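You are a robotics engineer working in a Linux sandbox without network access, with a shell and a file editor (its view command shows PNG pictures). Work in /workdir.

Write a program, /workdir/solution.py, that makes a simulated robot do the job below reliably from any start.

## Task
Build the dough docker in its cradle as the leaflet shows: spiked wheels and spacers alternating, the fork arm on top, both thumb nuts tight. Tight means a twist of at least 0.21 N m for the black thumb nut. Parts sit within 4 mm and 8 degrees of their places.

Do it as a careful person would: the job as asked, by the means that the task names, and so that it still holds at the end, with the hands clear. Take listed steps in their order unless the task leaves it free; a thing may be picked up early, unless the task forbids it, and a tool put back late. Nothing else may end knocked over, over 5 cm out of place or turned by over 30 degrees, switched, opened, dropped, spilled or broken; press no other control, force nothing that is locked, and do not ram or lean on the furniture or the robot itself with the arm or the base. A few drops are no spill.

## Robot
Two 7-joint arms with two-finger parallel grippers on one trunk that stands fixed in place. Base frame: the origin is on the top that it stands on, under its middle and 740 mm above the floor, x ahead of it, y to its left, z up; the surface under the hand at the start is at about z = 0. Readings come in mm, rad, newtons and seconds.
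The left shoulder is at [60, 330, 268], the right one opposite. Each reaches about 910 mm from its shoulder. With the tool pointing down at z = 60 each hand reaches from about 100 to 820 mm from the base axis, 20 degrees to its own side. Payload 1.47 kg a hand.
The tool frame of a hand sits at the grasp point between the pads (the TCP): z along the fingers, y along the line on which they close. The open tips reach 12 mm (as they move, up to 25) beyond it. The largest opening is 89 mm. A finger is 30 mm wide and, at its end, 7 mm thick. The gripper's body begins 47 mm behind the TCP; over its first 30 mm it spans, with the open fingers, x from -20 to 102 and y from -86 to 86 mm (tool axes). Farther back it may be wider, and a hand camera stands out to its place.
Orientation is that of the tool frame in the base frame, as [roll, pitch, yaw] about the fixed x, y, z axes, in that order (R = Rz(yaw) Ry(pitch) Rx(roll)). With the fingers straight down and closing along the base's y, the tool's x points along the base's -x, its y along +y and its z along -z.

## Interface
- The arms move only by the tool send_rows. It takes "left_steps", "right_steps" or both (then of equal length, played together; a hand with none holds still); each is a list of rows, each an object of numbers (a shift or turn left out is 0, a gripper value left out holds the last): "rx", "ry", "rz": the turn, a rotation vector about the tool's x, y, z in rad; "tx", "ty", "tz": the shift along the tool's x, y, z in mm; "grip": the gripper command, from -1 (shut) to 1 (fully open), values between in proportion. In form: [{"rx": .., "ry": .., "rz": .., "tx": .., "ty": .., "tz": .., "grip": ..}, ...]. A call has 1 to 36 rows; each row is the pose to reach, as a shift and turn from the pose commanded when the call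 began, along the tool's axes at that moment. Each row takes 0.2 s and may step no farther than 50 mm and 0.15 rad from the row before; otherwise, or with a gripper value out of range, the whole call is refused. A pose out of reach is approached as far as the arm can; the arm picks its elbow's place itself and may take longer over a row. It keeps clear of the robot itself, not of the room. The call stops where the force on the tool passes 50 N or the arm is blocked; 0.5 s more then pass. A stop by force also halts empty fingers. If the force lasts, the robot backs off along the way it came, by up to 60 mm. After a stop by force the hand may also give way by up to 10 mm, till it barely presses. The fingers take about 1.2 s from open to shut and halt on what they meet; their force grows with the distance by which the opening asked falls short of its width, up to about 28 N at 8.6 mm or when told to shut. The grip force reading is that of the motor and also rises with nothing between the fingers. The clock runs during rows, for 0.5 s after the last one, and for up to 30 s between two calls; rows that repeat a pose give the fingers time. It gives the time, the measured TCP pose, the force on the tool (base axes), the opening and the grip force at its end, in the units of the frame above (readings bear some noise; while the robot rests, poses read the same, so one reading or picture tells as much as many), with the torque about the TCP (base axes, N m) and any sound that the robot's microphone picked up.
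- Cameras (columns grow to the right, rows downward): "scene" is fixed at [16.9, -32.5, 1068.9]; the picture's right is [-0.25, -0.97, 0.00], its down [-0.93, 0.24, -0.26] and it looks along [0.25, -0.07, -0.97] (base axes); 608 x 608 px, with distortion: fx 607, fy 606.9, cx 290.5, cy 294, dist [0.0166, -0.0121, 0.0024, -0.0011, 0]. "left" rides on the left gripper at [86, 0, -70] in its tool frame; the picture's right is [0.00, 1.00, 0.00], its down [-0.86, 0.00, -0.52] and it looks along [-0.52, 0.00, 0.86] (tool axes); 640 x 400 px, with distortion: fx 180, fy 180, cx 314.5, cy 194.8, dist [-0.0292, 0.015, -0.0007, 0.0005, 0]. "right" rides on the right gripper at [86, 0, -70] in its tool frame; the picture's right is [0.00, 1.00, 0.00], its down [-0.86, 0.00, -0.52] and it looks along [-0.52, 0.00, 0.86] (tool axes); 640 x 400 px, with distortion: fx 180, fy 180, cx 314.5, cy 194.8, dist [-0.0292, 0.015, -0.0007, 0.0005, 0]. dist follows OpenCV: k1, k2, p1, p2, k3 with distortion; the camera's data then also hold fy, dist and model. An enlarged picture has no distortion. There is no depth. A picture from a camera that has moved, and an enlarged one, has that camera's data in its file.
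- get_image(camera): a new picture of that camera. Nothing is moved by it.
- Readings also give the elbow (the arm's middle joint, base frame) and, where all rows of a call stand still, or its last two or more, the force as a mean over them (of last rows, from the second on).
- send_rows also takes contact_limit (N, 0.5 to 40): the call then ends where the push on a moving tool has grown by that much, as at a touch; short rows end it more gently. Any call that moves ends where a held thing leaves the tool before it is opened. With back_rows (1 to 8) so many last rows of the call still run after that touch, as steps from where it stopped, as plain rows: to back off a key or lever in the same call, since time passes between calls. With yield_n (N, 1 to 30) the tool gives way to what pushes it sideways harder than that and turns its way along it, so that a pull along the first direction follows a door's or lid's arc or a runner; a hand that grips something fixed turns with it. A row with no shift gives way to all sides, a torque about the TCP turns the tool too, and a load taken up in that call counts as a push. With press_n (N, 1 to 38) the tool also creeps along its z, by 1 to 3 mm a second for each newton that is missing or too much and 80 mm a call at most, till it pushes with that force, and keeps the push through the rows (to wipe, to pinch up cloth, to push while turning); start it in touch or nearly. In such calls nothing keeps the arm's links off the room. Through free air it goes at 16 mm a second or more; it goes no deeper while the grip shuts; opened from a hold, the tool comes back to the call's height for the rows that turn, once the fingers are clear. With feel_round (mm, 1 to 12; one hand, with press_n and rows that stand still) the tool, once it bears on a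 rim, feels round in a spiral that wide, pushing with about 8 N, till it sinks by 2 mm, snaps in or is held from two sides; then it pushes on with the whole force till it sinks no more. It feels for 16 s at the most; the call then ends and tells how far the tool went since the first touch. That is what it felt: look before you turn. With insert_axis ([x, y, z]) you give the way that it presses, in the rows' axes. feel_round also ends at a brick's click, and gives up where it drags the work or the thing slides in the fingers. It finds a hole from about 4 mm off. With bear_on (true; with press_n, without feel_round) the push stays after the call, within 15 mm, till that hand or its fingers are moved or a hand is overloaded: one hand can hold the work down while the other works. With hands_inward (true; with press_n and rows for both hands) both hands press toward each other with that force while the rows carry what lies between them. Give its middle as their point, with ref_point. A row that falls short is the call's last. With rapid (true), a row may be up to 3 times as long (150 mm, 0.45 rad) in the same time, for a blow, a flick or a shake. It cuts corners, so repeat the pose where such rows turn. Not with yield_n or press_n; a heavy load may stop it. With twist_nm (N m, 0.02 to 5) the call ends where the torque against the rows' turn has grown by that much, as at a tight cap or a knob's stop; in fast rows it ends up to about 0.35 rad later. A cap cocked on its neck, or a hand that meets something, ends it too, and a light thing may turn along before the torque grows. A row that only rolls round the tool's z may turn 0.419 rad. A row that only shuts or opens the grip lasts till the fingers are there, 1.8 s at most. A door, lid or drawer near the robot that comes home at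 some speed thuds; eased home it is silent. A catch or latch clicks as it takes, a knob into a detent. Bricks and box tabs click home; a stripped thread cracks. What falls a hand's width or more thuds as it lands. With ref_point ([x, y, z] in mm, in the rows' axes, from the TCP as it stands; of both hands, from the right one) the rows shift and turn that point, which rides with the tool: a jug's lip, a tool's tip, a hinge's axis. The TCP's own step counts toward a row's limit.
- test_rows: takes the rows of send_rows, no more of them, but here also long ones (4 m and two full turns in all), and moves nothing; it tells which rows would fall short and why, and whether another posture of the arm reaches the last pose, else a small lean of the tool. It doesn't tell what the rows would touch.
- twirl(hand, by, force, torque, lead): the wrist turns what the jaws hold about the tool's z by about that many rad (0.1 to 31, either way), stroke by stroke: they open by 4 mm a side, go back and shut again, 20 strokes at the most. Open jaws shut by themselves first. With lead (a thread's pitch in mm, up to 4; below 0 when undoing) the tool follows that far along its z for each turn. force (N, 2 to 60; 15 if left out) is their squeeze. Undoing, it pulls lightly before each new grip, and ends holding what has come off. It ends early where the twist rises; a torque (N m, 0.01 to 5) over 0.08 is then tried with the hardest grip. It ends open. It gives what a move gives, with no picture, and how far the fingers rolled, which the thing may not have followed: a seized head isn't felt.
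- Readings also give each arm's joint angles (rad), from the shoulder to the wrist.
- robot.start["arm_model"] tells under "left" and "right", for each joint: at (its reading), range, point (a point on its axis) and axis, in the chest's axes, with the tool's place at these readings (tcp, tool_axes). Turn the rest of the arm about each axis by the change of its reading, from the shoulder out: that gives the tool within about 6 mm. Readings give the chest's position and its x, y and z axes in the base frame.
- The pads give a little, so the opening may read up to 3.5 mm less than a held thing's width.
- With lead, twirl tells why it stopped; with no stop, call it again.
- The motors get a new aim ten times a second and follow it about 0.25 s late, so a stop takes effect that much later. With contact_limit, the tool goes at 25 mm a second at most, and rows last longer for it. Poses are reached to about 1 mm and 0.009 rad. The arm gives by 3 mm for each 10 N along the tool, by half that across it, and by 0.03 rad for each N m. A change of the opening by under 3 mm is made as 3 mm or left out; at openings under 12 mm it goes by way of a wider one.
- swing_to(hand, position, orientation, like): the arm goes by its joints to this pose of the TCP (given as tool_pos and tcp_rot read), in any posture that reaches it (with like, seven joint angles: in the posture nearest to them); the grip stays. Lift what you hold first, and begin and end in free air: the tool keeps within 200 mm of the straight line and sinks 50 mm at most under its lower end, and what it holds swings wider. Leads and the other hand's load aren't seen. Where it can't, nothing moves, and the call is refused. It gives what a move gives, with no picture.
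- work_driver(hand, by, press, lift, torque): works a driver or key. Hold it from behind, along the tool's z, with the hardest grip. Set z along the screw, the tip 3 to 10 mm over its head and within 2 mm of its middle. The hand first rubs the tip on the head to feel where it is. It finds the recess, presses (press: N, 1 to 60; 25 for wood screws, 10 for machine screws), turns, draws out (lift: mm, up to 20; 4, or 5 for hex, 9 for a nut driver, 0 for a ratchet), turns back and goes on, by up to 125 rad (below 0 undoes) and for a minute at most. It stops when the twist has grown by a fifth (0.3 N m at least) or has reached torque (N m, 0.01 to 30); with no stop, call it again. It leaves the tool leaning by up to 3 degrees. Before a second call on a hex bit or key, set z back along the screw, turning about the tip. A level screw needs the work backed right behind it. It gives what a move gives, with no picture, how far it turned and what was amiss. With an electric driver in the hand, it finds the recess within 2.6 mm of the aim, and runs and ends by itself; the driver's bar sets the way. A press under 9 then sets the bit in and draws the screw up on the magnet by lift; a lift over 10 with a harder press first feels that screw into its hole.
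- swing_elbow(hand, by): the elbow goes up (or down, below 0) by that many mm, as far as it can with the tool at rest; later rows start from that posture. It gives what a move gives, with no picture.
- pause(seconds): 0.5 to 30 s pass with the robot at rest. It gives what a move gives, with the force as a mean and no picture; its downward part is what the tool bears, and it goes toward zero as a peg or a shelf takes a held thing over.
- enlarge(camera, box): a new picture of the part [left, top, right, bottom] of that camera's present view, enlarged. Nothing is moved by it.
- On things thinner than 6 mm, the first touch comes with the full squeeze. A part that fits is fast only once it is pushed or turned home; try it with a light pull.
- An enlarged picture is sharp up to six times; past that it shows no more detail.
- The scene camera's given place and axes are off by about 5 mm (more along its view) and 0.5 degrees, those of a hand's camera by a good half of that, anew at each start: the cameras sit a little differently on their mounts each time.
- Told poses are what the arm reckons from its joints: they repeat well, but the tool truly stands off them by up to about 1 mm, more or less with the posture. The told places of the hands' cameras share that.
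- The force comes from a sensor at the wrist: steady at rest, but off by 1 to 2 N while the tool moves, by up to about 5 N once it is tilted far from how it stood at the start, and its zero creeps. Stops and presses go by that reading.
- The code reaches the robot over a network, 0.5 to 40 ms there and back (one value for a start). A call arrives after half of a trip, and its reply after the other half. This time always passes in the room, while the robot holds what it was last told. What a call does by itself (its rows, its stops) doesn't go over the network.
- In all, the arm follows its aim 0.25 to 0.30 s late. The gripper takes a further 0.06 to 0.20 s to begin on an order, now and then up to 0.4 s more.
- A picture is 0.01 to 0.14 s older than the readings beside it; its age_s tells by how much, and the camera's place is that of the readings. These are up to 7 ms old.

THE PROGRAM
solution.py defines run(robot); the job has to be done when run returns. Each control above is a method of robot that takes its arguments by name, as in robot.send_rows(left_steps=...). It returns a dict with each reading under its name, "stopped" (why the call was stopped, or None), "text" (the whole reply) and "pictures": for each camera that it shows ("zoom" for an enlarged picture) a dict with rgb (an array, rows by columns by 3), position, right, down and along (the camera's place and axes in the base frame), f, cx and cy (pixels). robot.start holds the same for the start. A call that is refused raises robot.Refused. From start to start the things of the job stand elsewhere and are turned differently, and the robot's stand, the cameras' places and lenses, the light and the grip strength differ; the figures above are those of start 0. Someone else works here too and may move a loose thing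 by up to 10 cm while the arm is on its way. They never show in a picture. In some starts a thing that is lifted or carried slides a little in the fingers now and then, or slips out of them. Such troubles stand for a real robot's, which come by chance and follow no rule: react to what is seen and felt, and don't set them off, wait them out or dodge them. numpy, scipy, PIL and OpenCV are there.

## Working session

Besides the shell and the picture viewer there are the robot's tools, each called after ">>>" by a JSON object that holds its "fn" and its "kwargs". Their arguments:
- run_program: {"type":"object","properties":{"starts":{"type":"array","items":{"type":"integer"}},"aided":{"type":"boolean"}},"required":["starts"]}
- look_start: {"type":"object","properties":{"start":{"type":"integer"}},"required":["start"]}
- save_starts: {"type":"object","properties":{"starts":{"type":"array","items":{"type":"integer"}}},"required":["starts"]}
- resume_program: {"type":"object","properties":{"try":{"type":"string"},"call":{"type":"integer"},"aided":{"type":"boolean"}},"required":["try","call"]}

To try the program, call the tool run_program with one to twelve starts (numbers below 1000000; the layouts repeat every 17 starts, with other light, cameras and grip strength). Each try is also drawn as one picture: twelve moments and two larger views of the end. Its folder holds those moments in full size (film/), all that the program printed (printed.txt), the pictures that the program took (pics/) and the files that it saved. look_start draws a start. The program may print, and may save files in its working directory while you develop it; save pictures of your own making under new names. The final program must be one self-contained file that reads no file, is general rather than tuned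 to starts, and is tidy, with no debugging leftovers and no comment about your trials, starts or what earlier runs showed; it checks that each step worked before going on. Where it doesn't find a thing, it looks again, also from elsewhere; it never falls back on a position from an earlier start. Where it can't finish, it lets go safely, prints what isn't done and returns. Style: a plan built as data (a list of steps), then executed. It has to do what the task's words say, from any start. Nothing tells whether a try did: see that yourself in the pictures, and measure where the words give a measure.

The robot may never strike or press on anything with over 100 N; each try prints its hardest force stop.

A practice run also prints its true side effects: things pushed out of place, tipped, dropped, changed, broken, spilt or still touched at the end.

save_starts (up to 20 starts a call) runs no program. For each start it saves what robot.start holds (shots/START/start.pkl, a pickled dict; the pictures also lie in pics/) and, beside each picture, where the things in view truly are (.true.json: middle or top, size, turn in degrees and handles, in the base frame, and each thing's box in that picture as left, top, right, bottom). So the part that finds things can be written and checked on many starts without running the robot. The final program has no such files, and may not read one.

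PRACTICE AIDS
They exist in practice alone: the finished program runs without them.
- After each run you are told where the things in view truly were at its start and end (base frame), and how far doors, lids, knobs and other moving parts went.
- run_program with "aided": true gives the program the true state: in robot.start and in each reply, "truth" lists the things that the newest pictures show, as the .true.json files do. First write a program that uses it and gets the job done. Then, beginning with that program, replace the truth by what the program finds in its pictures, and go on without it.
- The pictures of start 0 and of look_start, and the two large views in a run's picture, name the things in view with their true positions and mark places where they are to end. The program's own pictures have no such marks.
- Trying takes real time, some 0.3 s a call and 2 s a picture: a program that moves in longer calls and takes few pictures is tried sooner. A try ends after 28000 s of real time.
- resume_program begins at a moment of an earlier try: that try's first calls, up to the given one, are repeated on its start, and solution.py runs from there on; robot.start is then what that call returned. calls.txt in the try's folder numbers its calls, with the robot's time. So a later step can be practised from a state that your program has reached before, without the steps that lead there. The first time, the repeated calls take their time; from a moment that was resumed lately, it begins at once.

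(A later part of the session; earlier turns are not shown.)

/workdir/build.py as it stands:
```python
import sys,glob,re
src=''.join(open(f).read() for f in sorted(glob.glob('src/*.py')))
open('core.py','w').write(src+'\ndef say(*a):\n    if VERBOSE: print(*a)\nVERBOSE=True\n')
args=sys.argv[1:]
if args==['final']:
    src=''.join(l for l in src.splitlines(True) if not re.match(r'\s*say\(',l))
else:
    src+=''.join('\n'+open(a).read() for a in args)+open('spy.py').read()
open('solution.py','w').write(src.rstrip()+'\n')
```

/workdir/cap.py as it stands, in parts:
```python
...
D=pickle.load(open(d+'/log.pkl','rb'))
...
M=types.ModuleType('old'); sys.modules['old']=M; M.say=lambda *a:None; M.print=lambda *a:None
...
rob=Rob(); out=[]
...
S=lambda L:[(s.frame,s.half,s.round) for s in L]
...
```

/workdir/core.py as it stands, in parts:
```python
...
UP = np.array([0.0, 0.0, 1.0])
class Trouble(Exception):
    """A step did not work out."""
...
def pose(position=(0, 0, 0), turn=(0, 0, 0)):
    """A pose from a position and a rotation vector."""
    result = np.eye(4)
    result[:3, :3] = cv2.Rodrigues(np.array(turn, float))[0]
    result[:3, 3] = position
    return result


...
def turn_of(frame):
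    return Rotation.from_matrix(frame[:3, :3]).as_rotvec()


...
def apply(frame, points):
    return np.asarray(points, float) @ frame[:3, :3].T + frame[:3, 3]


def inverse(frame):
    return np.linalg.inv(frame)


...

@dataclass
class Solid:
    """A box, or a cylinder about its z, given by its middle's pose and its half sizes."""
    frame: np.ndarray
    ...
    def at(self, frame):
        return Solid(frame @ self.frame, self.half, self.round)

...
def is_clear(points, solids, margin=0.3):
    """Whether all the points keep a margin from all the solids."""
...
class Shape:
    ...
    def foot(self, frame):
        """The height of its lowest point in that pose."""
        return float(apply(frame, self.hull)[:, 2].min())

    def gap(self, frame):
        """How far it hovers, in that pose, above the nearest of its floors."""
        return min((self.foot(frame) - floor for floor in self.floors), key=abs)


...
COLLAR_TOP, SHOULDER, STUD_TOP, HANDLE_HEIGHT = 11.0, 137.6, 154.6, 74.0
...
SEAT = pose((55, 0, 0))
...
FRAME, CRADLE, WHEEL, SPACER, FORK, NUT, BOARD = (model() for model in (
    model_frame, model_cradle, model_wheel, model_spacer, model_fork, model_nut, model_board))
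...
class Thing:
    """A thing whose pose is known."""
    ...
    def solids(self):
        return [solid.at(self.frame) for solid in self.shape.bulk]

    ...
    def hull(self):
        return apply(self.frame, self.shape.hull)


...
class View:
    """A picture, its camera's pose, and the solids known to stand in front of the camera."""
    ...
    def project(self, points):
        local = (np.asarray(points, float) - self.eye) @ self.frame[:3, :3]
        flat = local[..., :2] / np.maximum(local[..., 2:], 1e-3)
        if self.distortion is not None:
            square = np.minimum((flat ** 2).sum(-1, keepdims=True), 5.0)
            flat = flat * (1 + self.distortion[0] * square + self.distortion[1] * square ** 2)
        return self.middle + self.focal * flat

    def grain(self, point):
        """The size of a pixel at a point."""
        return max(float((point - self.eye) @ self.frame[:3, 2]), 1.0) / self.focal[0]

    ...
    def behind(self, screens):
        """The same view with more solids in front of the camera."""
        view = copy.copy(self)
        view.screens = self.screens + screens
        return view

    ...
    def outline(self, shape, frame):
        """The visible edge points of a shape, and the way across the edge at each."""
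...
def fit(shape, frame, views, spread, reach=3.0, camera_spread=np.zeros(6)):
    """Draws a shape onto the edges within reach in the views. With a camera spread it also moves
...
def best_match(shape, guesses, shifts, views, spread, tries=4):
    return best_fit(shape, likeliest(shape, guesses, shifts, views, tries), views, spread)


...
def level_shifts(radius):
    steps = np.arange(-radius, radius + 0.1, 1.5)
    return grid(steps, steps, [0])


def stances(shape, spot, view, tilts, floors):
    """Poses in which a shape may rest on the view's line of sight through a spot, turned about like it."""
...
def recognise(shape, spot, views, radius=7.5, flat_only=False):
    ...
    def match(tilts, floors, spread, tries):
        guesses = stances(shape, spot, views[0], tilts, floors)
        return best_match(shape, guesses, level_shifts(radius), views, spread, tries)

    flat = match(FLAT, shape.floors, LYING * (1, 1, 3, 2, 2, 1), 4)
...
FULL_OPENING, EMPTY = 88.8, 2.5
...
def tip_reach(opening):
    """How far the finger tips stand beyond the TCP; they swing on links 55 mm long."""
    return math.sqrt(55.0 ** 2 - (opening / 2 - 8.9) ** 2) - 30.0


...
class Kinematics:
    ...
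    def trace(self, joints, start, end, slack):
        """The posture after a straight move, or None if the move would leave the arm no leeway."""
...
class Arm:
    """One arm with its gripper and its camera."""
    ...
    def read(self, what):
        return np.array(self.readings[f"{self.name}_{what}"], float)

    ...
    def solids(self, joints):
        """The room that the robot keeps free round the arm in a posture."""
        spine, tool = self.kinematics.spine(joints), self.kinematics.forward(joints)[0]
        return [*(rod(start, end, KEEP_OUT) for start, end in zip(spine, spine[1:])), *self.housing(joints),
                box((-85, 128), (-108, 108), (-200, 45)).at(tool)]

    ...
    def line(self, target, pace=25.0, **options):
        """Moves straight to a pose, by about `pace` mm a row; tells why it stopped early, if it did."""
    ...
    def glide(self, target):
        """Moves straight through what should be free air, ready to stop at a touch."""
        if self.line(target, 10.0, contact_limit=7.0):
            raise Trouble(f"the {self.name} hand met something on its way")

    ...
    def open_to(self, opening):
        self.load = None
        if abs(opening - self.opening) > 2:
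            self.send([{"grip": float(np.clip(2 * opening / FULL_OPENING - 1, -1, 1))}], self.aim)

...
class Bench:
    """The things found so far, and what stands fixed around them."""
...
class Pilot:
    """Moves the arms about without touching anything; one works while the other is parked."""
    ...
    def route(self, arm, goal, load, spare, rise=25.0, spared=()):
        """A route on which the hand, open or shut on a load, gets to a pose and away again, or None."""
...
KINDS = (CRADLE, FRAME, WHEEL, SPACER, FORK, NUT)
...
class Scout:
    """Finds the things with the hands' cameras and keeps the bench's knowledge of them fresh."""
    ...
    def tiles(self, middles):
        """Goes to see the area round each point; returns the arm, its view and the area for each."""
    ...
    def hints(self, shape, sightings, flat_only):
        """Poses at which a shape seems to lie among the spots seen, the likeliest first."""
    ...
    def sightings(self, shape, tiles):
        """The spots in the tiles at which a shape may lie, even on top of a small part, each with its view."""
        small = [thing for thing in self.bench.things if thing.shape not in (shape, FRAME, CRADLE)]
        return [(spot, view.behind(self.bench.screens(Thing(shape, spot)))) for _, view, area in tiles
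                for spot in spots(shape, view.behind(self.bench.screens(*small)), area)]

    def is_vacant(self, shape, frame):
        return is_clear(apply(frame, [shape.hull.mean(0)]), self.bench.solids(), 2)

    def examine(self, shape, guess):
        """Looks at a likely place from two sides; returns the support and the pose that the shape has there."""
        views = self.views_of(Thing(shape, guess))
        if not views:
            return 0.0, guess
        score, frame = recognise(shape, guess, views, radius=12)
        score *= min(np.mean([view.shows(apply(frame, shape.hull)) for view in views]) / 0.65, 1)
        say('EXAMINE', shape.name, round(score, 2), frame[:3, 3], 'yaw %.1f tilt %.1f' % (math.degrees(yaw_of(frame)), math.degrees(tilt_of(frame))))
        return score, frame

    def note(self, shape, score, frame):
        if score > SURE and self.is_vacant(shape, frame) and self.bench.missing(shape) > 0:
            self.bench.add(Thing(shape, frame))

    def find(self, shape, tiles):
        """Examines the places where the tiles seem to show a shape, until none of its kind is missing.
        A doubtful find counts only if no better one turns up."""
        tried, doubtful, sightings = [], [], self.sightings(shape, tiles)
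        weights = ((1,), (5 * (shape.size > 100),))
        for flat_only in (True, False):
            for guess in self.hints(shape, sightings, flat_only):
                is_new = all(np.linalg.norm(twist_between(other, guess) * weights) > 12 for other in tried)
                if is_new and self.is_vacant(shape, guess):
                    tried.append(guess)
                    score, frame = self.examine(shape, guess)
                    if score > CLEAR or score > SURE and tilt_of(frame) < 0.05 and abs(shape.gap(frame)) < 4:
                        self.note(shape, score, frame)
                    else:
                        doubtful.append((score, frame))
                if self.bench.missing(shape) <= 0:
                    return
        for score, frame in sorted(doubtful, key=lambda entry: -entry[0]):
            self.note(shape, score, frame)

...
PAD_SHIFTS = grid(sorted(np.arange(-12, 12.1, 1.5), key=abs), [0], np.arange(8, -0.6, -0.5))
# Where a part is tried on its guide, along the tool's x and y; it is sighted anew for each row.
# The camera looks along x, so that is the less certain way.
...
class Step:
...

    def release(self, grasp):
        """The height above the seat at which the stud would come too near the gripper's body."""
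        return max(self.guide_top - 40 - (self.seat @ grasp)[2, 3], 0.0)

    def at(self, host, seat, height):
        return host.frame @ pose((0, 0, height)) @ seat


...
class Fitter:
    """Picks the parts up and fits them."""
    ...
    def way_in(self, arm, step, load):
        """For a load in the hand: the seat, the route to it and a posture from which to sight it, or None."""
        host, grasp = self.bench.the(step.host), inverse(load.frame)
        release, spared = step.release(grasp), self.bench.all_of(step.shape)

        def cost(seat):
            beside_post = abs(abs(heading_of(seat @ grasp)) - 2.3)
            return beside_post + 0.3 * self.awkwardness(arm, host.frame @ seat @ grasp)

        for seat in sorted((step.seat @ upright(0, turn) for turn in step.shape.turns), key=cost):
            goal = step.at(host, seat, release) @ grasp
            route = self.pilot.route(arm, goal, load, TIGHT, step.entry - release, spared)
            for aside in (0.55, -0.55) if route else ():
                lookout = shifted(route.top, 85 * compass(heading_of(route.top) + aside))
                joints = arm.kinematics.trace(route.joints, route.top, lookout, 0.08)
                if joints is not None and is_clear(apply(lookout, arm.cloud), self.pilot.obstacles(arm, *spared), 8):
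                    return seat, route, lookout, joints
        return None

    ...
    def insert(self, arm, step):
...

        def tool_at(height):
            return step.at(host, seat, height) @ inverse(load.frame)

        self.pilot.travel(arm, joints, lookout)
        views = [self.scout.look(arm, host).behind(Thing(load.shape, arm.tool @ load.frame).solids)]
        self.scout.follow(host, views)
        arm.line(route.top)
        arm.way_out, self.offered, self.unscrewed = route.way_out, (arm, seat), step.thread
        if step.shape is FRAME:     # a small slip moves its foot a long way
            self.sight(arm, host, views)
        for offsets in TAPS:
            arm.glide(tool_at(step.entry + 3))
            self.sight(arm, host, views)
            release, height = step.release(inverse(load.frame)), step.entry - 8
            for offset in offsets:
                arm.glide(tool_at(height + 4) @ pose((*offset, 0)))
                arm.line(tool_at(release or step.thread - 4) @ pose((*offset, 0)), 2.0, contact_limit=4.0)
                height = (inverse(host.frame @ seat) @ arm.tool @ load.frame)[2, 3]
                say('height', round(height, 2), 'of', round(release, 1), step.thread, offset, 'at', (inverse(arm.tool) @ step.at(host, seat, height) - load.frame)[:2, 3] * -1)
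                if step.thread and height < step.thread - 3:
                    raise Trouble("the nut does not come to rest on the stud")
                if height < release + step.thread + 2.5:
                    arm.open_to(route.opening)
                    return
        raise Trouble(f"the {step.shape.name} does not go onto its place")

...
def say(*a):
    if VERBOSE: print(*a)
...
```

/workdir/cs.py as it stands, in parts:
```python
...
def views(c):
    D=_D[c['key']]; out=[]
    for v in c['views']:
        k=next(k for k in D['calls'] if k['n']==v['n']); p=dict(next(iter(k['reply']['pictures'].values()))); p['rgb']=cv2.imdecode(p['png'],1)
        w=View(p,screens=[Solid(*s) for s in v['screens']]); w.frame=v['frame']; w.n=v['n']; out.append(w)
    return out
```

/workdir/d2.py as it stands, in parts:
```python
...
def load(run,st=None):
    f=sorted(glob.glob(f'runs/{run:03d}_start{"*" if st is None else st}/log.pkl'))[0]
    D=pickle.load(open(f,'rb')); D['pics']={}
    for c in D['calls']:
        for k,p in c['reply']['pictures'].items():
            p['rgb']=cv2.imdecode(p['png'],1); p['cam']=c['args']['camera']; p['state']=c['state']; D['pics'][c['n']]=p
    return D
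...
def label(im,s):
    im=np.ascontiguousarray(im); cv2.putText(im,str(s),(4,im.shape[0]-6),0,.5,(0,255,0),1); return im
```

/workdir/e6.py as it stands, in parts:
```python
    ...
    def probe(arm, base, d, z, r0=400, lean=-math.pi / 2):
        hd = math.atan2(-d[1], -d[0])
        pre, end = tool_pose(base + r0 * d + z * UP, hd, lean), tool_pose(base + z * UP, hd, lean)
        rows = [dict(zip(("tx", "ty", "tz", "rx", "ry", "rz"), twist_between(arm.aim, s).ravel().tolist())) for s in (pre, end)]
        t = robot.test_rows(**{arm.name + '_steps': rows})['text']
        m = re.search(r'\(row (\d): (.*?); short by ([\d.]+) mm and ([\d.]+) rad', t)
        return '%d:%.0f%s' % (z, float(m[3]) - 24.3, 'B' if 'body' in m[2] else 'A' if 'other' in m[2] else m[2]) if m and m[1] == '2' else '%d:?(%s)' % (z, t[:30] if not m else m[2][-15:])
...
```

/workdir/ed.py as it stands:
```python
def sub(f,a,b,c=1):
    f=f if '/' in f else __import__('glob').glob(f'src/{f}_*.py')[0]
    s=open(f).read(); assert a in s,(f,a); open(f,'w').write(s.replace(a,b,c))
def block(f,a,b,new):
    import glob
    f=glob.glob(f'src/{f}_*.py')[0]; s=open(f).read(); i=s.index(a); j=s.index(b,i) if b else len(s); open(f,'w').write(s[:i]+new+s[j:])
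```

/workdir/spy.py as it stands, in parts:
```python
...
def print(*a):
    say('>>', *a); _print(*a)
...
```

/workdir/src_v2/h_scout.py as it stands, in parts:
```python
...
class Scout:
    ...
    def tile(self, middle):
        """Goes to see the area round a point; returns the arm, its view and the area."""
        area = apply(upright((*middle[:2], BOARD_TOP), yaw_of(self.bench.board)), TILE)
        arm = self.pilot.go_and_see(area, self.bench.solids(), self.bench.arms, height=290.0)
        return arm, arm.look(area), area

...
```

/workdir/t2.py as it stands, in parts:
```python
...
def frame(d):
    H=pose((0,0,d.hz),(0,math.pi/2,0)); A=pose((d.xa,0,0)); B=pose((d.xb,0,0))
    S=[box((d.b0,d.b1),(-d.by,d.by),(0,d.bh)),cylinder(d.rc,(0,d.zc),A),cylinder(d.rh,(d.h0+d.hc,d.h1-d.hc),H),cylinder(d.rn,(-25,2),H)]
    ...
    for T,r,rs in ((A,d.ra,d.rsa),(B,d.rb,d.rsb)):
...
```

View /workdir/t44.png

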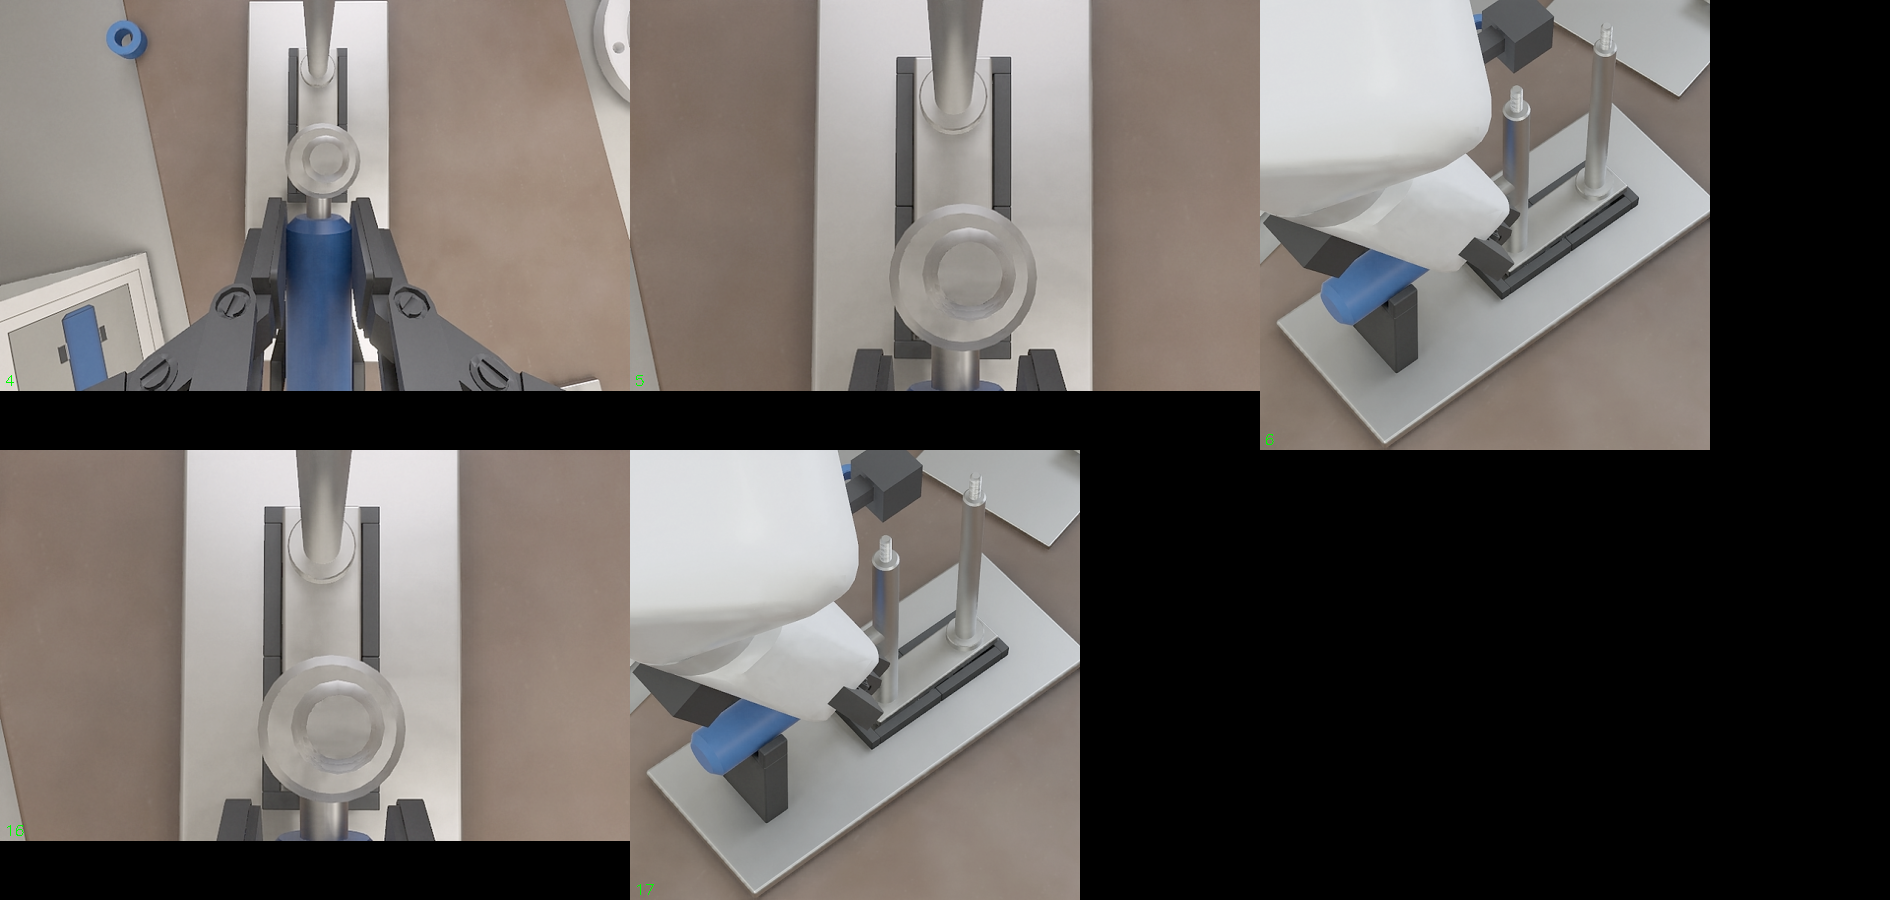

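```bash
cd /workdir && sed -n 40,80p dims.py && cat cs.py | head -30 && cat > cap2.py <<'E'
# replays a logged try up to a call and dumps every sight()
import sys,pickle,cv2,numpy as np,types
run,st,last=map(int,sys.argv[1:4]); d=f'runs/{run:03d}_start{st}'
exec(open('cap.py').read().split("run,st,after")[0]+open('cap.py').read().split("_start{st}'\n")[1].split('f=M.Scout.find')[0])
sg=M.Fitter.sight
def sight(s,arm,host,views):
    before=dict(load=arm.load.frame.copy(),host=host.frame.copy()); looks=[]; lk=s.scout.look
    s.scout.look=lambda *a,**k:(looks.append(lk(*a,**k)),looks[-1])[1]
    try: sg(s,arm,host,views)
    finally: del s.scout.look
    W=lambda v:dict(n=v.n,frame=v.frame.copy(),screens=S(v.screens))
    out.append(dict(before=before,load=arm.load.frame.copy(),host=host.frame.copy(),tool=arm.tool,shape=arm.load.shape.name,views=[W(v) for v in views+looks]))
M.Fitter.sight=sight
D['calls']=D['calls'][:last]
try: M.run(rob)
except Done: pass
pickle.dump(out,open(d+'/sights.pkl','wb')); print(st,rob.i,len(out))
E
export OMP_NUM_THREADS=1 OPENBLAS_NUM_THREADS=1; time timeout 550 python3 cap2.py 36 108 215
```

```text
    for v,j in zip(views,J): v.frame=shifted(v.told@mend,j)
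    print('dims',{k:round(float(dims[k]),2) for k in free}); print('pose',P[:3,3],'yaw %.2f tilt %.2f'%(np.degrees(yaw_of(P)),np.degrees(tilt_of(P))),'mend',mend[:3,3],np.degrees(turn_of(mend)),'mad',np.array([np.median(np.abs(r)) for r in R]),'jit',np.abs(J).max(0))
    return dims,P,mend
def draw(v,sh,P,scale=1,crop=True,gamma=.7,size=None):
    X,A,seen=v.outline(sh,P); uv=v.project(X[seen]); im=(255*(v.rgb/255.)**gamma).astype(np.uint8); o=np.zeros(2)
    if crop and len(uv):
        lo=np.maximum(uv.min(0)-20,0).astype(int); hi=(uv.max(0)+20).astype(int); im=im[lo[1]:hi[1],lo[0]:hi[0]]; o=lo
    if size: scale=min(size[0]/im.shape[1],size[1]/im.shape[0])
    im=cv2.resize(im,None,fx=scale,fy=scale,interpolation=cv2.INTER_CUBIC)
    for p in (uv-o+.5)*scale-.5: cv2.circle(im,tuple((p*16).astype(int).tolist()),18,(255,0,0),-1,cv2.LINE_AA,4)
    return label(im,getattr(v,'n',''))
from dims import *
SH={s.name:s for s in KINDS}
_D={}
def cases(run,st):
    if (run,st) not in _D:
        _D.clear(); _D[run,st]=pickle.load(open(f'runs/{run:03d}_start{st}/log.pkl','rb'))
    C=pickle.load(open(f'runs/{run:03d}_start{st}/cases.pkl','rb'))
    for c in C: c['key']=(run,st); c['sh']=SH[c['shape']]
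    return C
def views(c):
    D=_D[c['key']]; out=[]
    for v in c['views']:
        k=next(k for k in D['calls'] if k['n']==v['n']); p=dict(next(iter(k['reply']['pictures'].values()))); p['rgb']=cv2.imdecode(p['png'],1)
        w=View(p,screens=[Solid(*s) for s in v['screens']]); w.frame=v['frame']; w.n=v['n']; out.append(w)
    return out
108 215 6
real	2m4.036s
user	2m2.338s
sys	0m1.068s
```

```bash
cd /workdir && cat > t46.py <<'E'
from dims import *
import sys
run,st=int(sys.argv[1]),int(sys.argv[2]); D=load(run,st); S=pickle.load(open(f'runs/{run:03d}_start{st}/sights.pkl','rb'))
def W(v):
    w=View(D['pics'][v['n']],screens=[Solid(*s) for s in v['screens']]); w.frame=v['frame']; w.n=v['n']; return w
if __name__=='__main__':
    ims=[]
    for i in map(int,sys.argv[3:]):
        s=S[i]; v=W(s['views'][-1]); P=s['tool']@s['load']; H=s['host']
        print(v.n,v.rgb.shape,v.focal,'rel',(inverse(H@SEAT)@P)[:3,3],np.degrees(turn_of(inverse(H)@P)),'eye',apply(inverse(H),v.eye))
        im=(255*(v.rgb/255.)**.7).astype(np.uint8); sc=min(900/im.shape[0],900/im.shape[1]); im=cv2.resize(im,None,fx=sc,fy=sc,interpolation=cv2.INTER_CUBIC)
        for sh,Q,col,vv in ((FRAME,P,(255,0,0),v),(CRADLE,H,(0,255,0),v.behind(Thing(FRAME,P).solids))):
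            X,A,seen=vv.outline(sh,Q)
            for p in (v.project(X[seen])+.5)*sc-.5: cv2.circle(im,tuple((p*16).astype(int).tolist()),22,col,-1,cv2.LINE_AA,4)
        ims.append(label(im,v.n))
    tile(ims,'t44.png',2)
E
python3 t46.py 36 108 1 2
```

```text
163 (397, 640, 3) [549.7 549.7] rel [-1.26  0.12 23.29] [0.05 0.19 0.27] eye [ 35.31  -2.02 213.25]
173 (397, 640, 3) [554. 554.] rel [-3.71  0.38 23.36] [0.31 2.86 0.22] eye [ 36.02  -2.13 213.05]
```

View /workdir/t44.png

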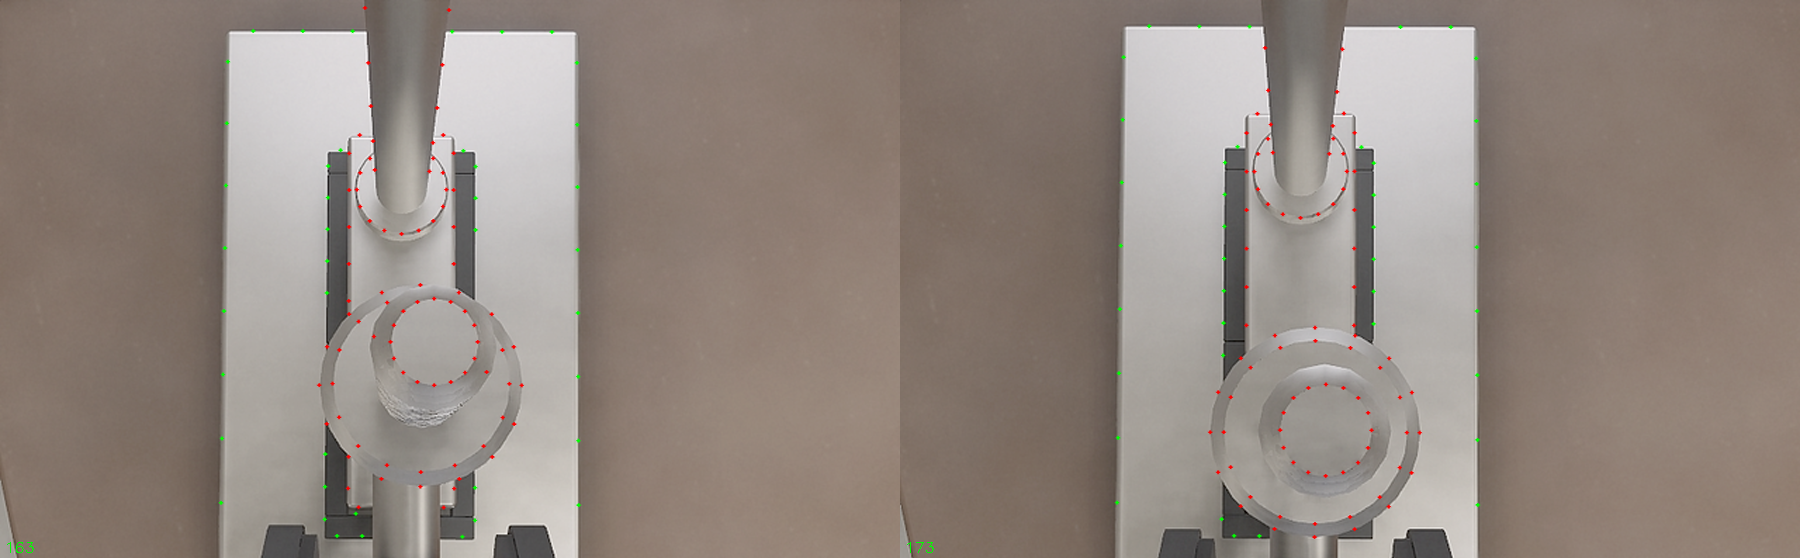

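```bash
cd /workdir && python3 - <<'E'
import glob,re,collections
d=collections.defaultdict(list)
for f in sorted(glob.glob('runs/03[256]_*/trace.txt')):
    seq=[]
    for l in open(f):
        if l.startswith('PICK'): kind=re.match(r'PICK \w+ ([a-z ]+) \[',l).group(1); seq=[]; d[kind].append((f[5:-10],seq))
        m=re.match(r'height (\S+) of (\S+) (\S+) (\(.*\)) at',l)
        if m: seq.append((round(float(m[1])-float(m[2])-float(m[3]),1),m[4]))
for k,v in d.items():
    v=[x for x in v if x[1]]; print(k,len(v),collections.Counter(len(s) for _,s in v))
    for f,s in v:
        if len(s)>1 and k!='frame': print('   ',f,s[:9])
E
```

```text
frame 30 Counter({1: 23, 2: 3, 10: 2, 5: 1, 46: 1})
spiked wheel 191 Counter({1: 181, 2: 5, 3: 4, 5: 1})
    032_start59 [(44.1, '(-0.4, 0)'), (0.4, '(-0.4, 0)')]
    032_start63 [(30.7, '(-0.4, 0)'), (30.5, '(-0.4, 0)'), (30.7, '(0.5, 0)'), (31.2, '(-1.3, 0)'), (-0.6, '(0, 0)')]
    035_start12 [(43.1, '(-0.4, 0)'), (43.4, '(-0.4, 0)'), (-0.2, '(0.5, 0)')]
    035_start12 [(40.4, '(-0.4, 0)'), (0.5, '(-0.4, 0)')]
    035_start14 [(45.0, '(-0.4, 0)'), (-0.3, '(-0.4, 0)')]
    035_start2 [(47.3, '(-0.4, 0)'), (46.8, '(-0.4, 0)'), (0.2, '(0.5, 0)')]
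    036_start103 [(30.3, '(-0.4, 0)'), (-0.8, '(-0.4, 0)')]
    036_start103 [(11.3, '(-0.4, 0)'), (10.9, '(-0.4, 0)'), (-1.3, '(0.5, 0)')]
    036_start104 [(43.9, '(-0.4, 0)'), (-0.2, '(-0.4, 0)')]
    036_start104 [(43.5, '(-0.4, 0)'), (43.1, '(-0.4, 0)'), (0.5, '(0.5, 0)')]
spacer 167 Counter({1: 151, 2: 6, 3: 5, 5: 4, 8: 1})
    032_start51 [(19.9, '(-0.4, 0)'), (-1.4, '(-0.4, 0)')]
    032_start67 [(49.0, '(-0.4, 0)'), (-0.6, '(-0.4, 0)')]
    035_start13 [(46.6, '(-0.4, 0)'), (48.9, '(-0.4, 0)'), (-0.5, '(0.5, 0)')]
    035_start13 [(49.3, '(-0.4, 0)'), (49.0, '(-0.4, 0)'), (48.2, '(0.5, 0)'), (49.9, '(-1.3, 0)'), (-0.1, '(0, 0)')]
    035_start13 [(48.6, '(-0.4, 0)'), (48.9, '(-0.4, 0)'), (47.9, '(0.5, 0)'), (48.8, '(-1.3, 0)'), (49.2, '(0, 0)'), (49.2, '(-0.4, 0.8)'), (49.1, '(-0.4, -0.8)'), (-0.2, '(1.3, 0)')]
    035_start13 [(40.6, '(-0.4, 0)'), (42.0, '(-0.4, 0)'), (1.4, '(0.5, 0)')]
    035_start14 [(40.0, '(-0.4, 0)'), (39.6, '(-0.4, 0)'), (40.5, '(0.5, 0)'), (39.8, '(-1.3, 0)'), (-0.9, '(0, 0)')]
    035_start2 [(49.0, '(-0.4, 0)'), (0.3, '(-0.4, 0)')]
    035_start4 [(48.3, '(-0.4, 0)'), (0.0, '(-0.4, 0)')]
    036_start111 [(49.3, '(-0.4, 0)'), (49.3, '(-0.4, 0)'), (-0.6, '(0.5, 0)')]
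    036_start111 [(48.6, '(-0.4, 0)'), (48.6, '(-0.4, 0)'), (-0.5, '(0.5, 0)')]
    036_start111 [(47.2, '(-0.4, 0)'), (-0.2, '(-0.4, 0)')]
    036_start111 [(4.6, '(-0.4, 0)'), (4.8, '(-0.4, 0)'), (4.5, '(0.5, 0)'), (4.7, '(-1.3, 0)'), (1.2, '(0, 0)')]
    036_start116 [(49.3, '(-0.4, 0)'), (49.1, '(-0.4, 0)'), (47.9, '(0.5, 0)'), (49.2, '(-1.3, 0)'), (-0.3, '(0, 0)')]
    036_start116 [(50.2, '(-0.4, 0)'), (50.2, '(-0.4, 0)'), (0.0, '(0.5, 0)')]
    036_start116 [(16.2, '(-0.4, 0)'), (1.7, '(-0.4, 0)')]
fork arm 22 Counter({1: 18, 3: 4})
    032_start51 [(12.8, '(-0.4, 0)'), (2.8, '(-0.4, 0)'), (1.2, '(0.5, 0)')]
    032_start55 [(17.9, '(-0.4, 0)'), (3.6, '(-0.4, 0)'), (1.4, '(0.5, 0)')]
    032_start59 [(16.1, '(-0.4, 0)'), (15.9, '(-0.4, 0)'), (0.5, '(0.5, 0)')]
    032_start63 [(18.1, '(-0.4, 0)'), (16.5, '(-0.4, 0)'), (0.6, '(0.5, 0)')]
thumb nut 45 Counter({1: 42, 2: 2, 3: 1})
    032_start52 [(4.5, '(-0.4, 0)'), (0.6, '(-0.4, 0)')]
    036_start103 [(4.6, '(-0.4, 0)'), (4.0, '(-0.4, 0)'), (0.2, '(0.5, 0)')]
    036_start103 [(4.7, '(-0.4, 0)'), (0.2, '(-0.4, 0)')]
```

```bash
cd /workdir && pkill -f cap.py; export OMP_NUM_THREADS=1 OPENBLAS_NUM_THREADS=1; nohup sh -c 'python3 cap2.py 36 111 2000; python3 cap2.py 36 104 2000' > cap2a.log 2>&1 &
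cd /workdir; export OMP_NUM_THREADS=1 OPENBLAS_NUM_THREADS=1; nohup sh -c 'python3 cap2.py 36 116 2000; python3 cap2.py 36 103 2000' > cap2b.log 2>&1 &
cd /workdir && cat > e_tmp.py <<'E'
from ed import *
block('f','''        if self.load and self.opening < max''','''        if aim is not None and''','''        load = self.load
        if load and (self.opening < EMPTY or "left the tool" in (reply["stopped"] or "")):
            self.open_to(load.width + 12)       # the fingers may have shut on something else
            raise Trouble(f"the {load.shape.name} slipped out of the fingers")
        if load and self.opening < load.width - 8:
            self.load = Thing(load.shape, load.frame, self.opening)
            raise Trouble(f"the {load.shape.name} slipped in the fingers")
''')
E
python3 e_tmp.py; python3 build.py; cat > t47.py <<'E'
# the search on captured tiles
from dims import *
import sys,time
SH={s.name:s for s in KINDS}
run,st=int(sys.argv[1]),int(sys.argv[2]); D=load(run,st); C=pickle.load(open(f'runs/{run:03d}_start{st}/cap.pkl','rb'))
class R:
    Refused=KeyError
    def __init__(s,st): s.start=st
def world(c):
    r=R(D['start']); rd=dict(c['readings']); b=Bench(D['start'],[Arm(r,dict(D['start']),n) for n in ('right','left')])
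    for a,(n,m,p) in zip(b.arms,c['arms']): a.readings=rd; a.mend=m; a.parking=p
    b.board=c['board']; b.things=[Thing(SH[n],f) for n,f in c['things']]; b.built=[Thing(SH[n],f) for n,f in c['built']]; b.holders=[Solid(*s) for s in c['holders']]
    p=Pilot(b); s=Scout(r,b,p); return b,p,s,Fitter(b,p,s)
if __name__=='__main__':
  for c in C[:int(sys.argv[3])]:
    b,p,s,f=world(c); tiles=[]
    for name,n,fr,sc,area in c['tiles']:
        v=View(D['pics'][n],screens=[Solid(*x) for x in sc]); v.frame=fr; tiles.append((None,v,area))
    t0=time.time(); sh=SH[c['shape']]; sg=s.sightings(sh,tiles); print(c['n'],len(tiles),'tiles',len(sg),'spots')
    s.hints(sh,sg,True); s.hints(sh,sg,False); print('  %.0fs'%(time.time()-t0))
E
python3 t47.py 35 12 2 | sed 's/np.float64//g'; python3 t47.py 35 14 2| sed 's/np.float64//g'
```

```text
1725 1 tiles 0 spots
hints spacer True []
hints spacer False []
  0s
1742 8 tiles 1 spots
hints spacer True []
hints spacer False [((0.42), [364.0, -492.0, 38.0])]
  3s
1316 1 tiles 1 spots
hints spiked wheel True [((0.07), [427.0, -183.0, 21.0])]
hints spiked wheel False [((0.07), [427.0, -183.0, 21.0])]
  2s
1334 8 tiles 1 spots
hints spiked wheel True [((0.05), [426.0, -178.0, 22.0])]
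hints spiked wheel False [((0.02), [425.0, -178.0, 19.0])]
  8s
```

```bash
cd /workdir && cat > e_tmp.py <<'E'
from ed import *
sub('e','''        guesses = stances(shape, spot, views[0], tilts, floors)
        return best_match(shape, guesses, level_shifts(radius), views, spread, tries)
''','''        guesses = [guess for guess in stances(shape, spot, views[0], tilts, floors)
                   if shape.has_room(guess, views[0].screens)]
        return best_match(shape, guesses or [spot], level_shifts(radius), views, spread, tries)
''')
sub('c','''    def gap(self, frame):''','''    def has_room(self, frame, solids):
        """Whether its middle, in that pose, lies outside all the solids."""
        return is_clear(apply(frame, [self.hull.mean(0)]), solids, 2)

    def gap(self, frame):''')
block('h','    def is_vacant','    def examine','')
sub('h','self.is_vacant(shape, frame)','shape.has_room(frame, self.bench.solids())')
sub('h','self.is_vacant(shape, guess)','shape.has_room(guess, self.bench.solids())')
E
python3 e_tmp.py; python3 build.py; export OMP_NUM_THREADS=1 OPENBLAS_NUM_THREADS=1; python3 t47.py 35 12 2 | sed 's/np.float64//g'; python3 t47.py 35 14 3| sed 's/np.float64//g'; python3 - <<'E'
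import sys; sys.argv=['x','35','14']
from t47 import *
ims=[]
for c in C[:3]:
    for name,n,fr,sc,area in c['tiles']:
        v=View(D['pics'][n],screens=[Solid(*x) for x in sc]); v.frame=fr; v.n=n
        for p in ((428,-178,28),(485,20,22)):
            u=v.project(np.array(p,float)); r=45/v.grain(np.array(p,float))
            if (u>r/2).all() and (u<v.size-r/2).all():
                lo=np.maximum(u-r,0).astype(int); hi=(u+r).astype(int); im=(255*(v.rgb[lo[1]:hi[1],lo[0]:hi[0]]/255.)**.7).astype(np.uint8)
                ims.append(label(cv2.resize(im,None,fx=100/r,fy=100/r,interpolation=cv2.INTER_CUBIC),n))
tile(ims,'t44.png',7)
E
```

```text
1725 1 tiles 0 spots
hints spacer True []
hints spacer False []
  0s
1742 8 tiles 1 spots
hints spacer True []
hints spacer False [((0.42), [364.0, -492.0, 38.0])]
  2s
1316 1 tiles 1 spots
hints spiked wheel True [((0.27), [427.0, -179.0, 28.0])]
hints spiked wheel False [((0.27), [427.0, -179.0, 28.0])]
  2s
1334 8 tiles 1 spots
hints spiked wheel True [((0.17), [427.0, -178.0, 28.0])]
hints spiked wheel False [((0.17), [427.0, -178.0, 28.0])]
  6s
1366 15 tiles 3 spots
hints spiked wheel True [((0.25), [427.0, -178.0, 29.0]), ((0.2), [427.0, -178.0, 28.0]), ((0.17), [427.0, -177.0, 28.0])]
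hints spiked wheel False [((0.25), [427.0, -178.0, 29.0]), ((0.2), [427.0, -178.0, 28.0]), ((0.17), [427.0, -177.0, 28.0])]
  13s
```

View /workdir/t44.png

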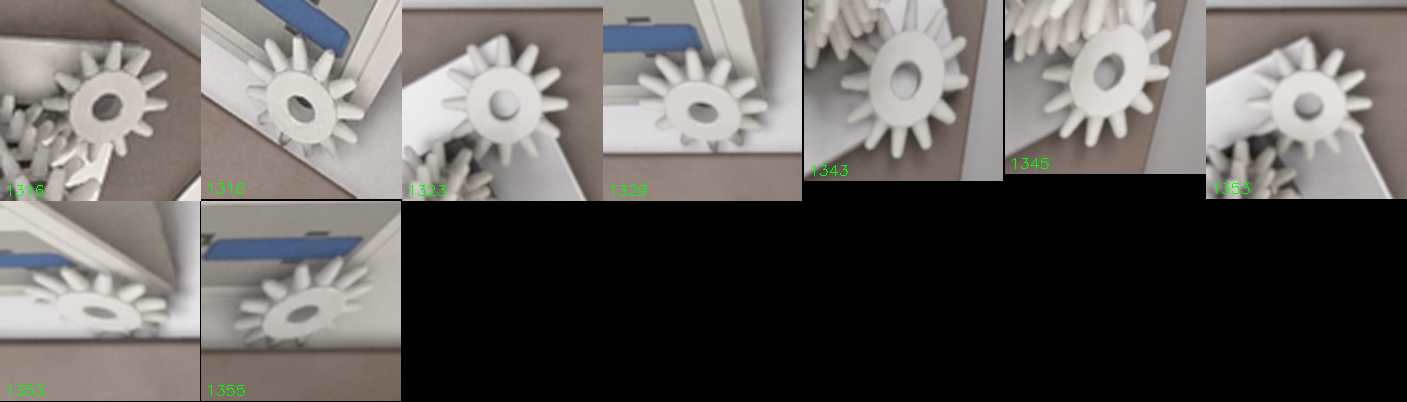

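```bash
cd /workdir && sleep 400; cat cap2a.log cap2b.log; cat > t48.py <<'E'
from dims import *
import sys
SH={s.name:s for s in KINDS}
for a in sys.argv[1:]:
    run,st=map(int,a.split(':')); D=load(run,st); S=pickle.load(open(f'runs/{run:03d}_start{st}/sights.pkl','rb')); L=open(f'runs/{run:03d}_start{st}/trace.txt').read().split('\n')
    def W(v):
        w=View(D['pics'][v['n']],screens=[Solid(*s) for s in v['screens']]); w.frame=v['frame']; w.n=v['n']; return w
    for s in S:
        sh=SH[s['shape']]; hs=CRADLE if sh is FRAME else FRAME; v=W(s['views'][-1]); P=s['tool']@s['load']; H=s['host']
        i=next(k for k,l in enumerate(L) if l.startswith('#%d '%v.n)); taps=[]
        for l in L[i+1:]:
            if 'enlarge' in l: break
            m=re.match(r'height (\S+) of (\S+) (\S+) \(.*\) at \[(.*)\]',l)
            if m: taps.append(('ok' if float(m[1])-float(m[2])-float(m[3])<2.5 else 'X')+'(%.1f,%.1f)'%tuple(map(float,m[4].split())))
        if not taps: continue
        vb=v.behind(Thing(sh,P).solids); H2=fit(hs,H,[vb],np.array([1,1,0,0,0,0.01]),1.2)[0]
        g=np.array([0,0,8.]) if sh is FRAME else apply(inverse(H),P[:3,3])*(1,1,0)+(0,0,STUD_TOP)
        d=(apply(H2,g)-apply(H,g))@s['tool'][:3,:3]
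        print(st,v.n,sh.name[:6],'refine',d[:2].round(2),vb.outline(hs,H)[2].sum(),' '.join(taps))
E
python3 t48.py 36:108 36:111 36:116
```

```text
111 709 19
116 672 19
103 619 18
108 163 frame refine [-0.23 -0.04] 41 X(-0.1,-0.5) X(-0.1,-0.3) X(0.7,-0.3) X(-0.8,-0.3)
108 173 frame refine [-0.16  0.01] 39 X(0.4,0.2) X(-0.1,0.5) X(0.1,-1.2) X(1.5,-0.1) X(-1.6,-0.4)
108 185 frame refine [-0.14 -0.07] 39 X(-0.2,0.1) X(1.1,0.8) X(-0.8,-1.4) X(1.6,-0.7) X(-0.3,0.3) X(1.8,0.1) X(-1.9,-0.1) X(0.1,0.8) X(-0.1,-1.8)
108 211 frame refine [-0.   -0.01] 44 X(-0.7,-0.2) X(0.1,-0.2) X(0.9,0.0) X(-0.5,-0.6)
111 138 frame refine [-0.06 -0.09] 43 X(-0.7,-0.5) ok(-0.3,-0.7)
111 161 spiked refine [ 0.18 -0.01] 82 ok(-0.3,0.2)
111 182 spacer refine [-0.13  0.05] 102 ok(0.1,-0.3)
111 208 spiked refine [-0.    0.07] 65 ok(-0.3,-0.3)
111 234 spacer refine [-0.04  0.12] 98 X(-0.3,-0.1) X(0.5,-0.6) ok(0.6,0.1)
111 259 spiked refine [ 0.19 -0.03] 64 ok(0.2,0.2)
111 285 spacer refine [-0.05  0.06] 98 X(-0.2,-0.2) X(0.3,-0.4) ok(1.0,0.0)
111 310 spiked refine [0.14 0.04] 61 ok(-0.1,0.0)
111 355 spacer refine [ 0.06 -0.12] 99 X(0.3,-0.2) ok(-0.3,0.1)
111 378 spiked refine [-0.03  0.14] 56 ok(-0.0,0.0)
111 424 spacer refine [0.05 0.11] 103 X(0.2,0.5) X(0.2,0.8) X(1.0,0.8) X(0.0,0.7)
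111 434 spacer refine [0.02 0.14] 87 ok(0.2,0.8)
111 461 spiked refine [-0.03  0.11] 50 ok(0.5,0.3)
111 507 spacer refine [ 0.07 -0.05] 92 ok(-0.1,-0.1)
111 529 spiked refine [-0.03 -0.03] 50 ok(-0.1,-0.5)
111 570 fork a refine [0.14 0.08] 17 ok(-0.1,0.1)
111 617 thumb  refine [-0.08  0.08] 40 ok(0.3,0.1)
111 691 thumb  refine [-0.2  0.4] 8 ok(0.1,0.2)
116 134 frame refine [-0.07 -0.06] 39 ok(0.1,-0.7)
116 155 spiked refine [0.19 0.05] 87 ok(0.1,0.4)
116 181 spacer refine [0.05 0.01] 104 ok(-0.1,0.4)
116 202 spiked refine [-0.12 -0.1 ] 62 ok(-0.1,0.1)
116 228 spacer refine [-0.   -0.02] 99 ok(-0.3,0.2)
116 254 spiked refine [-0.01  0.01] 68 ok(-0.7,0.2)
116 280 spacer refine [-0.09 -0.01] 99 X(-0.7,0.3) X(-0.5,0.9) X(1.5,-0.1) X(-0.9,0.6)
116 290 spacer refine [-0.03 -0.01] 98 ok(-0.0,0.4)
116 311 spiked refine [-0.07 -0.06] 59 ok(-0.1,0.3)
116 357 spacer refine [ 0.11 -0.02] 92 X(-0.2,0.1) X(0.1,0.5) ok(0.8,0.3)
116 382 spiked refine [0.26 0.06] 56 ok(-0.0,0.0)
116 428 spacer refine [-0.04  0.01] 90 X(-0.0,-0.7) ok(0.3,-0.1)
116 456 spiked refine [0.11 0.04] 53 ok(0.2,0.3)
116 506 spacer refine [-0.08 -0.03] 88 ok(-0.0,0.4)
116 528 spiked refine [-0.15 -0.1 ] 53 ok(-0.5,0.5)
116 550 fork a refine [0.02 0.03] 16 ok(-0.1,0.3)
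116 597 thumb  refine [0.1  0.06] 29 ok(-0.0,-0.3)
116 654 thumb  refine [0. 0.] 6 ok(-0.1,0.3)
```

```bash
cd /workdir && cat > e_tmp.py <<'E'
from ed import *
block('i','# Where a part is tried on its guide','\n\n@dataclass','''# Where a part is tried on its guide, along the tool's x and y. The camera looks along x, the less certain way.
TAPS = ((-0.2, 0), (0.6, 0), (-1.0, 0), (-0.2, 0), (-0.2, 0.8), (-0.2, -0.8), (1.4, 0), (-1.8, 0),
        (0.6, 0.9), (-1.0, -0.9), (0.6, -0.9), (-1.0, 0.9), (2.2, 0), (-2.6, 0), (0, 1.7), (0, -1.7))
''')
sub('i','''        def tool_at(height):
            return step.at(host, seat, height) @ inverse(load.frame)
''','''        def tool_at(height, offset=(0, 0)):
            return step.at(host, seat, height) @ inverse(load.frame) @ pose((*offset, 0))
''')
block('i','        for offsets in TAPS:','        raise Trouble(f"the {step.shape.name} does not go onto','''        for offset in TAPS:
            arm.glide(tool_at(step.entry + 3))
            self.sight(arm, host, views)
            release = step.release(inverse(load.frame))
            arm.glide(tool_at(step.entry - 4, offset))
            arm.line(tool_at(release or step.thread - 4, offset), 2.0, contact_limit=4.0)
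            height = (inverse(host.frame @ seat) @ arm.tool @ load.frame)[2, 3]
            say('height', round(height, 2), 'of', round(release, 1), step.thread, offset, 'at', (inverse(arm.tool) @ step.at(host, seat, height) - load.frame)[:2, 3] * -1)
            if step.thread and height < step.thread - 3:
                raise Trouble("the nut does not come to rest on the stud")
            if height < release + step.thread + 2.5:
                arm.open_to(route.opening)
                return
''')
E
python3 e_tmp.py; python3 build.py; python3 -c "import solution"; pkill -f cap2.py; grep -n -A14 "height 4.6.* of\|^#424 " runs/036_start111/trace.txt | sed 's/head pan.*//; s/contact_limit/cl/; s/stopped in.*/STOP/' | cut -c1-150 | head -24
```

```text
556:#424 enlarge right 
557-follow frame 0.83 [305.23  -6.52  23.85] by [0.23 0.04 0.18] [ 0.08  0.02 -0.  ]
558-held 0.79 [ 1.51 -0.51 14.89] by [ 1.7  -0.34 -7.23] [-0.44 -3.31  0.01]
559-#425 912s send_ r {'cl': 7.0} [219.9, -12.3, 206.1] F [0.2, -0.3, -0.2] M [0.06, 0.03, 0.01] w 23.9 27.5
560-#426 919s send_ r {'cl': 4.0} [220.2, -12.2, 145.1] F [1.1, 0.4, 0.5] M [0.05, 0.01, 0.01] w 23.9 28.2 STOP
561:height 4.6 of 0.0 0.0 (-0.4, 0) at [0.22 0.5 ]
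562-#427 919s send_ r {'cl': 7.0} [220.2, -12.5, 148.7] F [3.0, 0.1, -1.1] M [0.06, 0.0, -0.01] w 23.9 27.8
563-#428 921s send_ r {'cl': 4.0} [220.4, -12.4, 145.3] F [0.9, 0.1, 0.5] M [0.08, 0.02, 0.0] w 23.9 27.7 STOP
564-height 4.8 of 0.0 0.0 (-0.4, 0) at [0.2  0.78]
565-#429 922s send_ r {'cl': 7.0} [220.4, -12.4, 149.0] F [0.6, 0.1, -0.6] M [0.07, 0.04, 0.0] w 23.9 27.7
566-#430 923s send_ r {'cl': 4.0} [220.9, -11.8, 145.0] F [0.3, -0.2, 0.6] M [0.07, 0.04, 0.0] w 23.9 28.3 STOP
567-height 4.5 of 0.0 0.0 (0.5, 0) at [0.98 0.75]
568-#431 924s send_ r {'cl': 7.0} [220.1, -13.0, 148.8] F [3.6, 0.6, -1.4] M [0.08, -0.02, 0.0] w 23.9 27.9
569-#432 926s send_ r {'cl': 4.0} [220.2, -12.5, 145.2] F [2.4, 0.7, 0.3] M [0.07, 0.01, 0.0] w 23.9 28.7 STOP
570-height 4.7 of 0.0 0.0 (-1.3, 0) at [0.03 0.71]
571-#433 929s send_ r {'cl': 7.0} [220.1, -12.2, 212.9] F [0.2, -0.5, -0.3] M [0.08, 0.03, 0.0] w 23.9 28.3
572-#434 enlarge right 
573-follow frame 0.82 [305.28  -6.51  23.89] by [0.06 0.01 0.04] [-0.03 -0.    0.11]
574-held 0.9 [-0.13 -0.46 17.54] by [-1.64  0.05  2.65] [ 0.43  2.84 -0.05]
575-#435 930s send_ r {'cl': 7.0} [221.4, -10.4, 208.7] F [0.0, -0.4, -0.4] M [0.07, 0.0, 0.0] w 23.9 27.8
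```

```bash
cd /workdir && cat > e_tmp.py <<'E'
from ed import *
block('i','    def release(self, grasp):','    def at(self, host','''    def release(self, load):
        """The height above the seat at which the stud would come too near the gripper's body,
        or the finger tips would meet what lies under the part."""
        tool = self.seat @ inverse(load.frame)
        tips = apply(tool, tip_reach(load.width) * UP)
        return max(self.guide_top - 40 - tool[2, 3], self.shape.foot(self.seat) - tips[2], 0.0)

''')
sub('i','step.release(grasp), self','step.release(load), self')
sub('i','step.release(inverse(load.frame))','step.release(load)')
sub('i','arm.line(tool_at(release or step.thread - 4, offset)','arm.line(tool_at(release if release > 3 else step.thread - 4, offset)')
E
python3 e_tmp.py; python3 build.py; export OMP_NUM_THREADS=1 OPENBLAS_NUM_THREADS=1; python3 t12.py 2 | tail -1
```

```text
    lr:R | lr:R | lr:R | lr:R | lr:R | lr:L | lr:R | lr:R | lr:rL-30[12.  -0.  22.9] | lr:R | lr:rL-15[10.5  0.  22.4] | lr:L | lr:rL-15[10.5  0.  22.4] | lr:R | lr:R | lr | lr 89s
```

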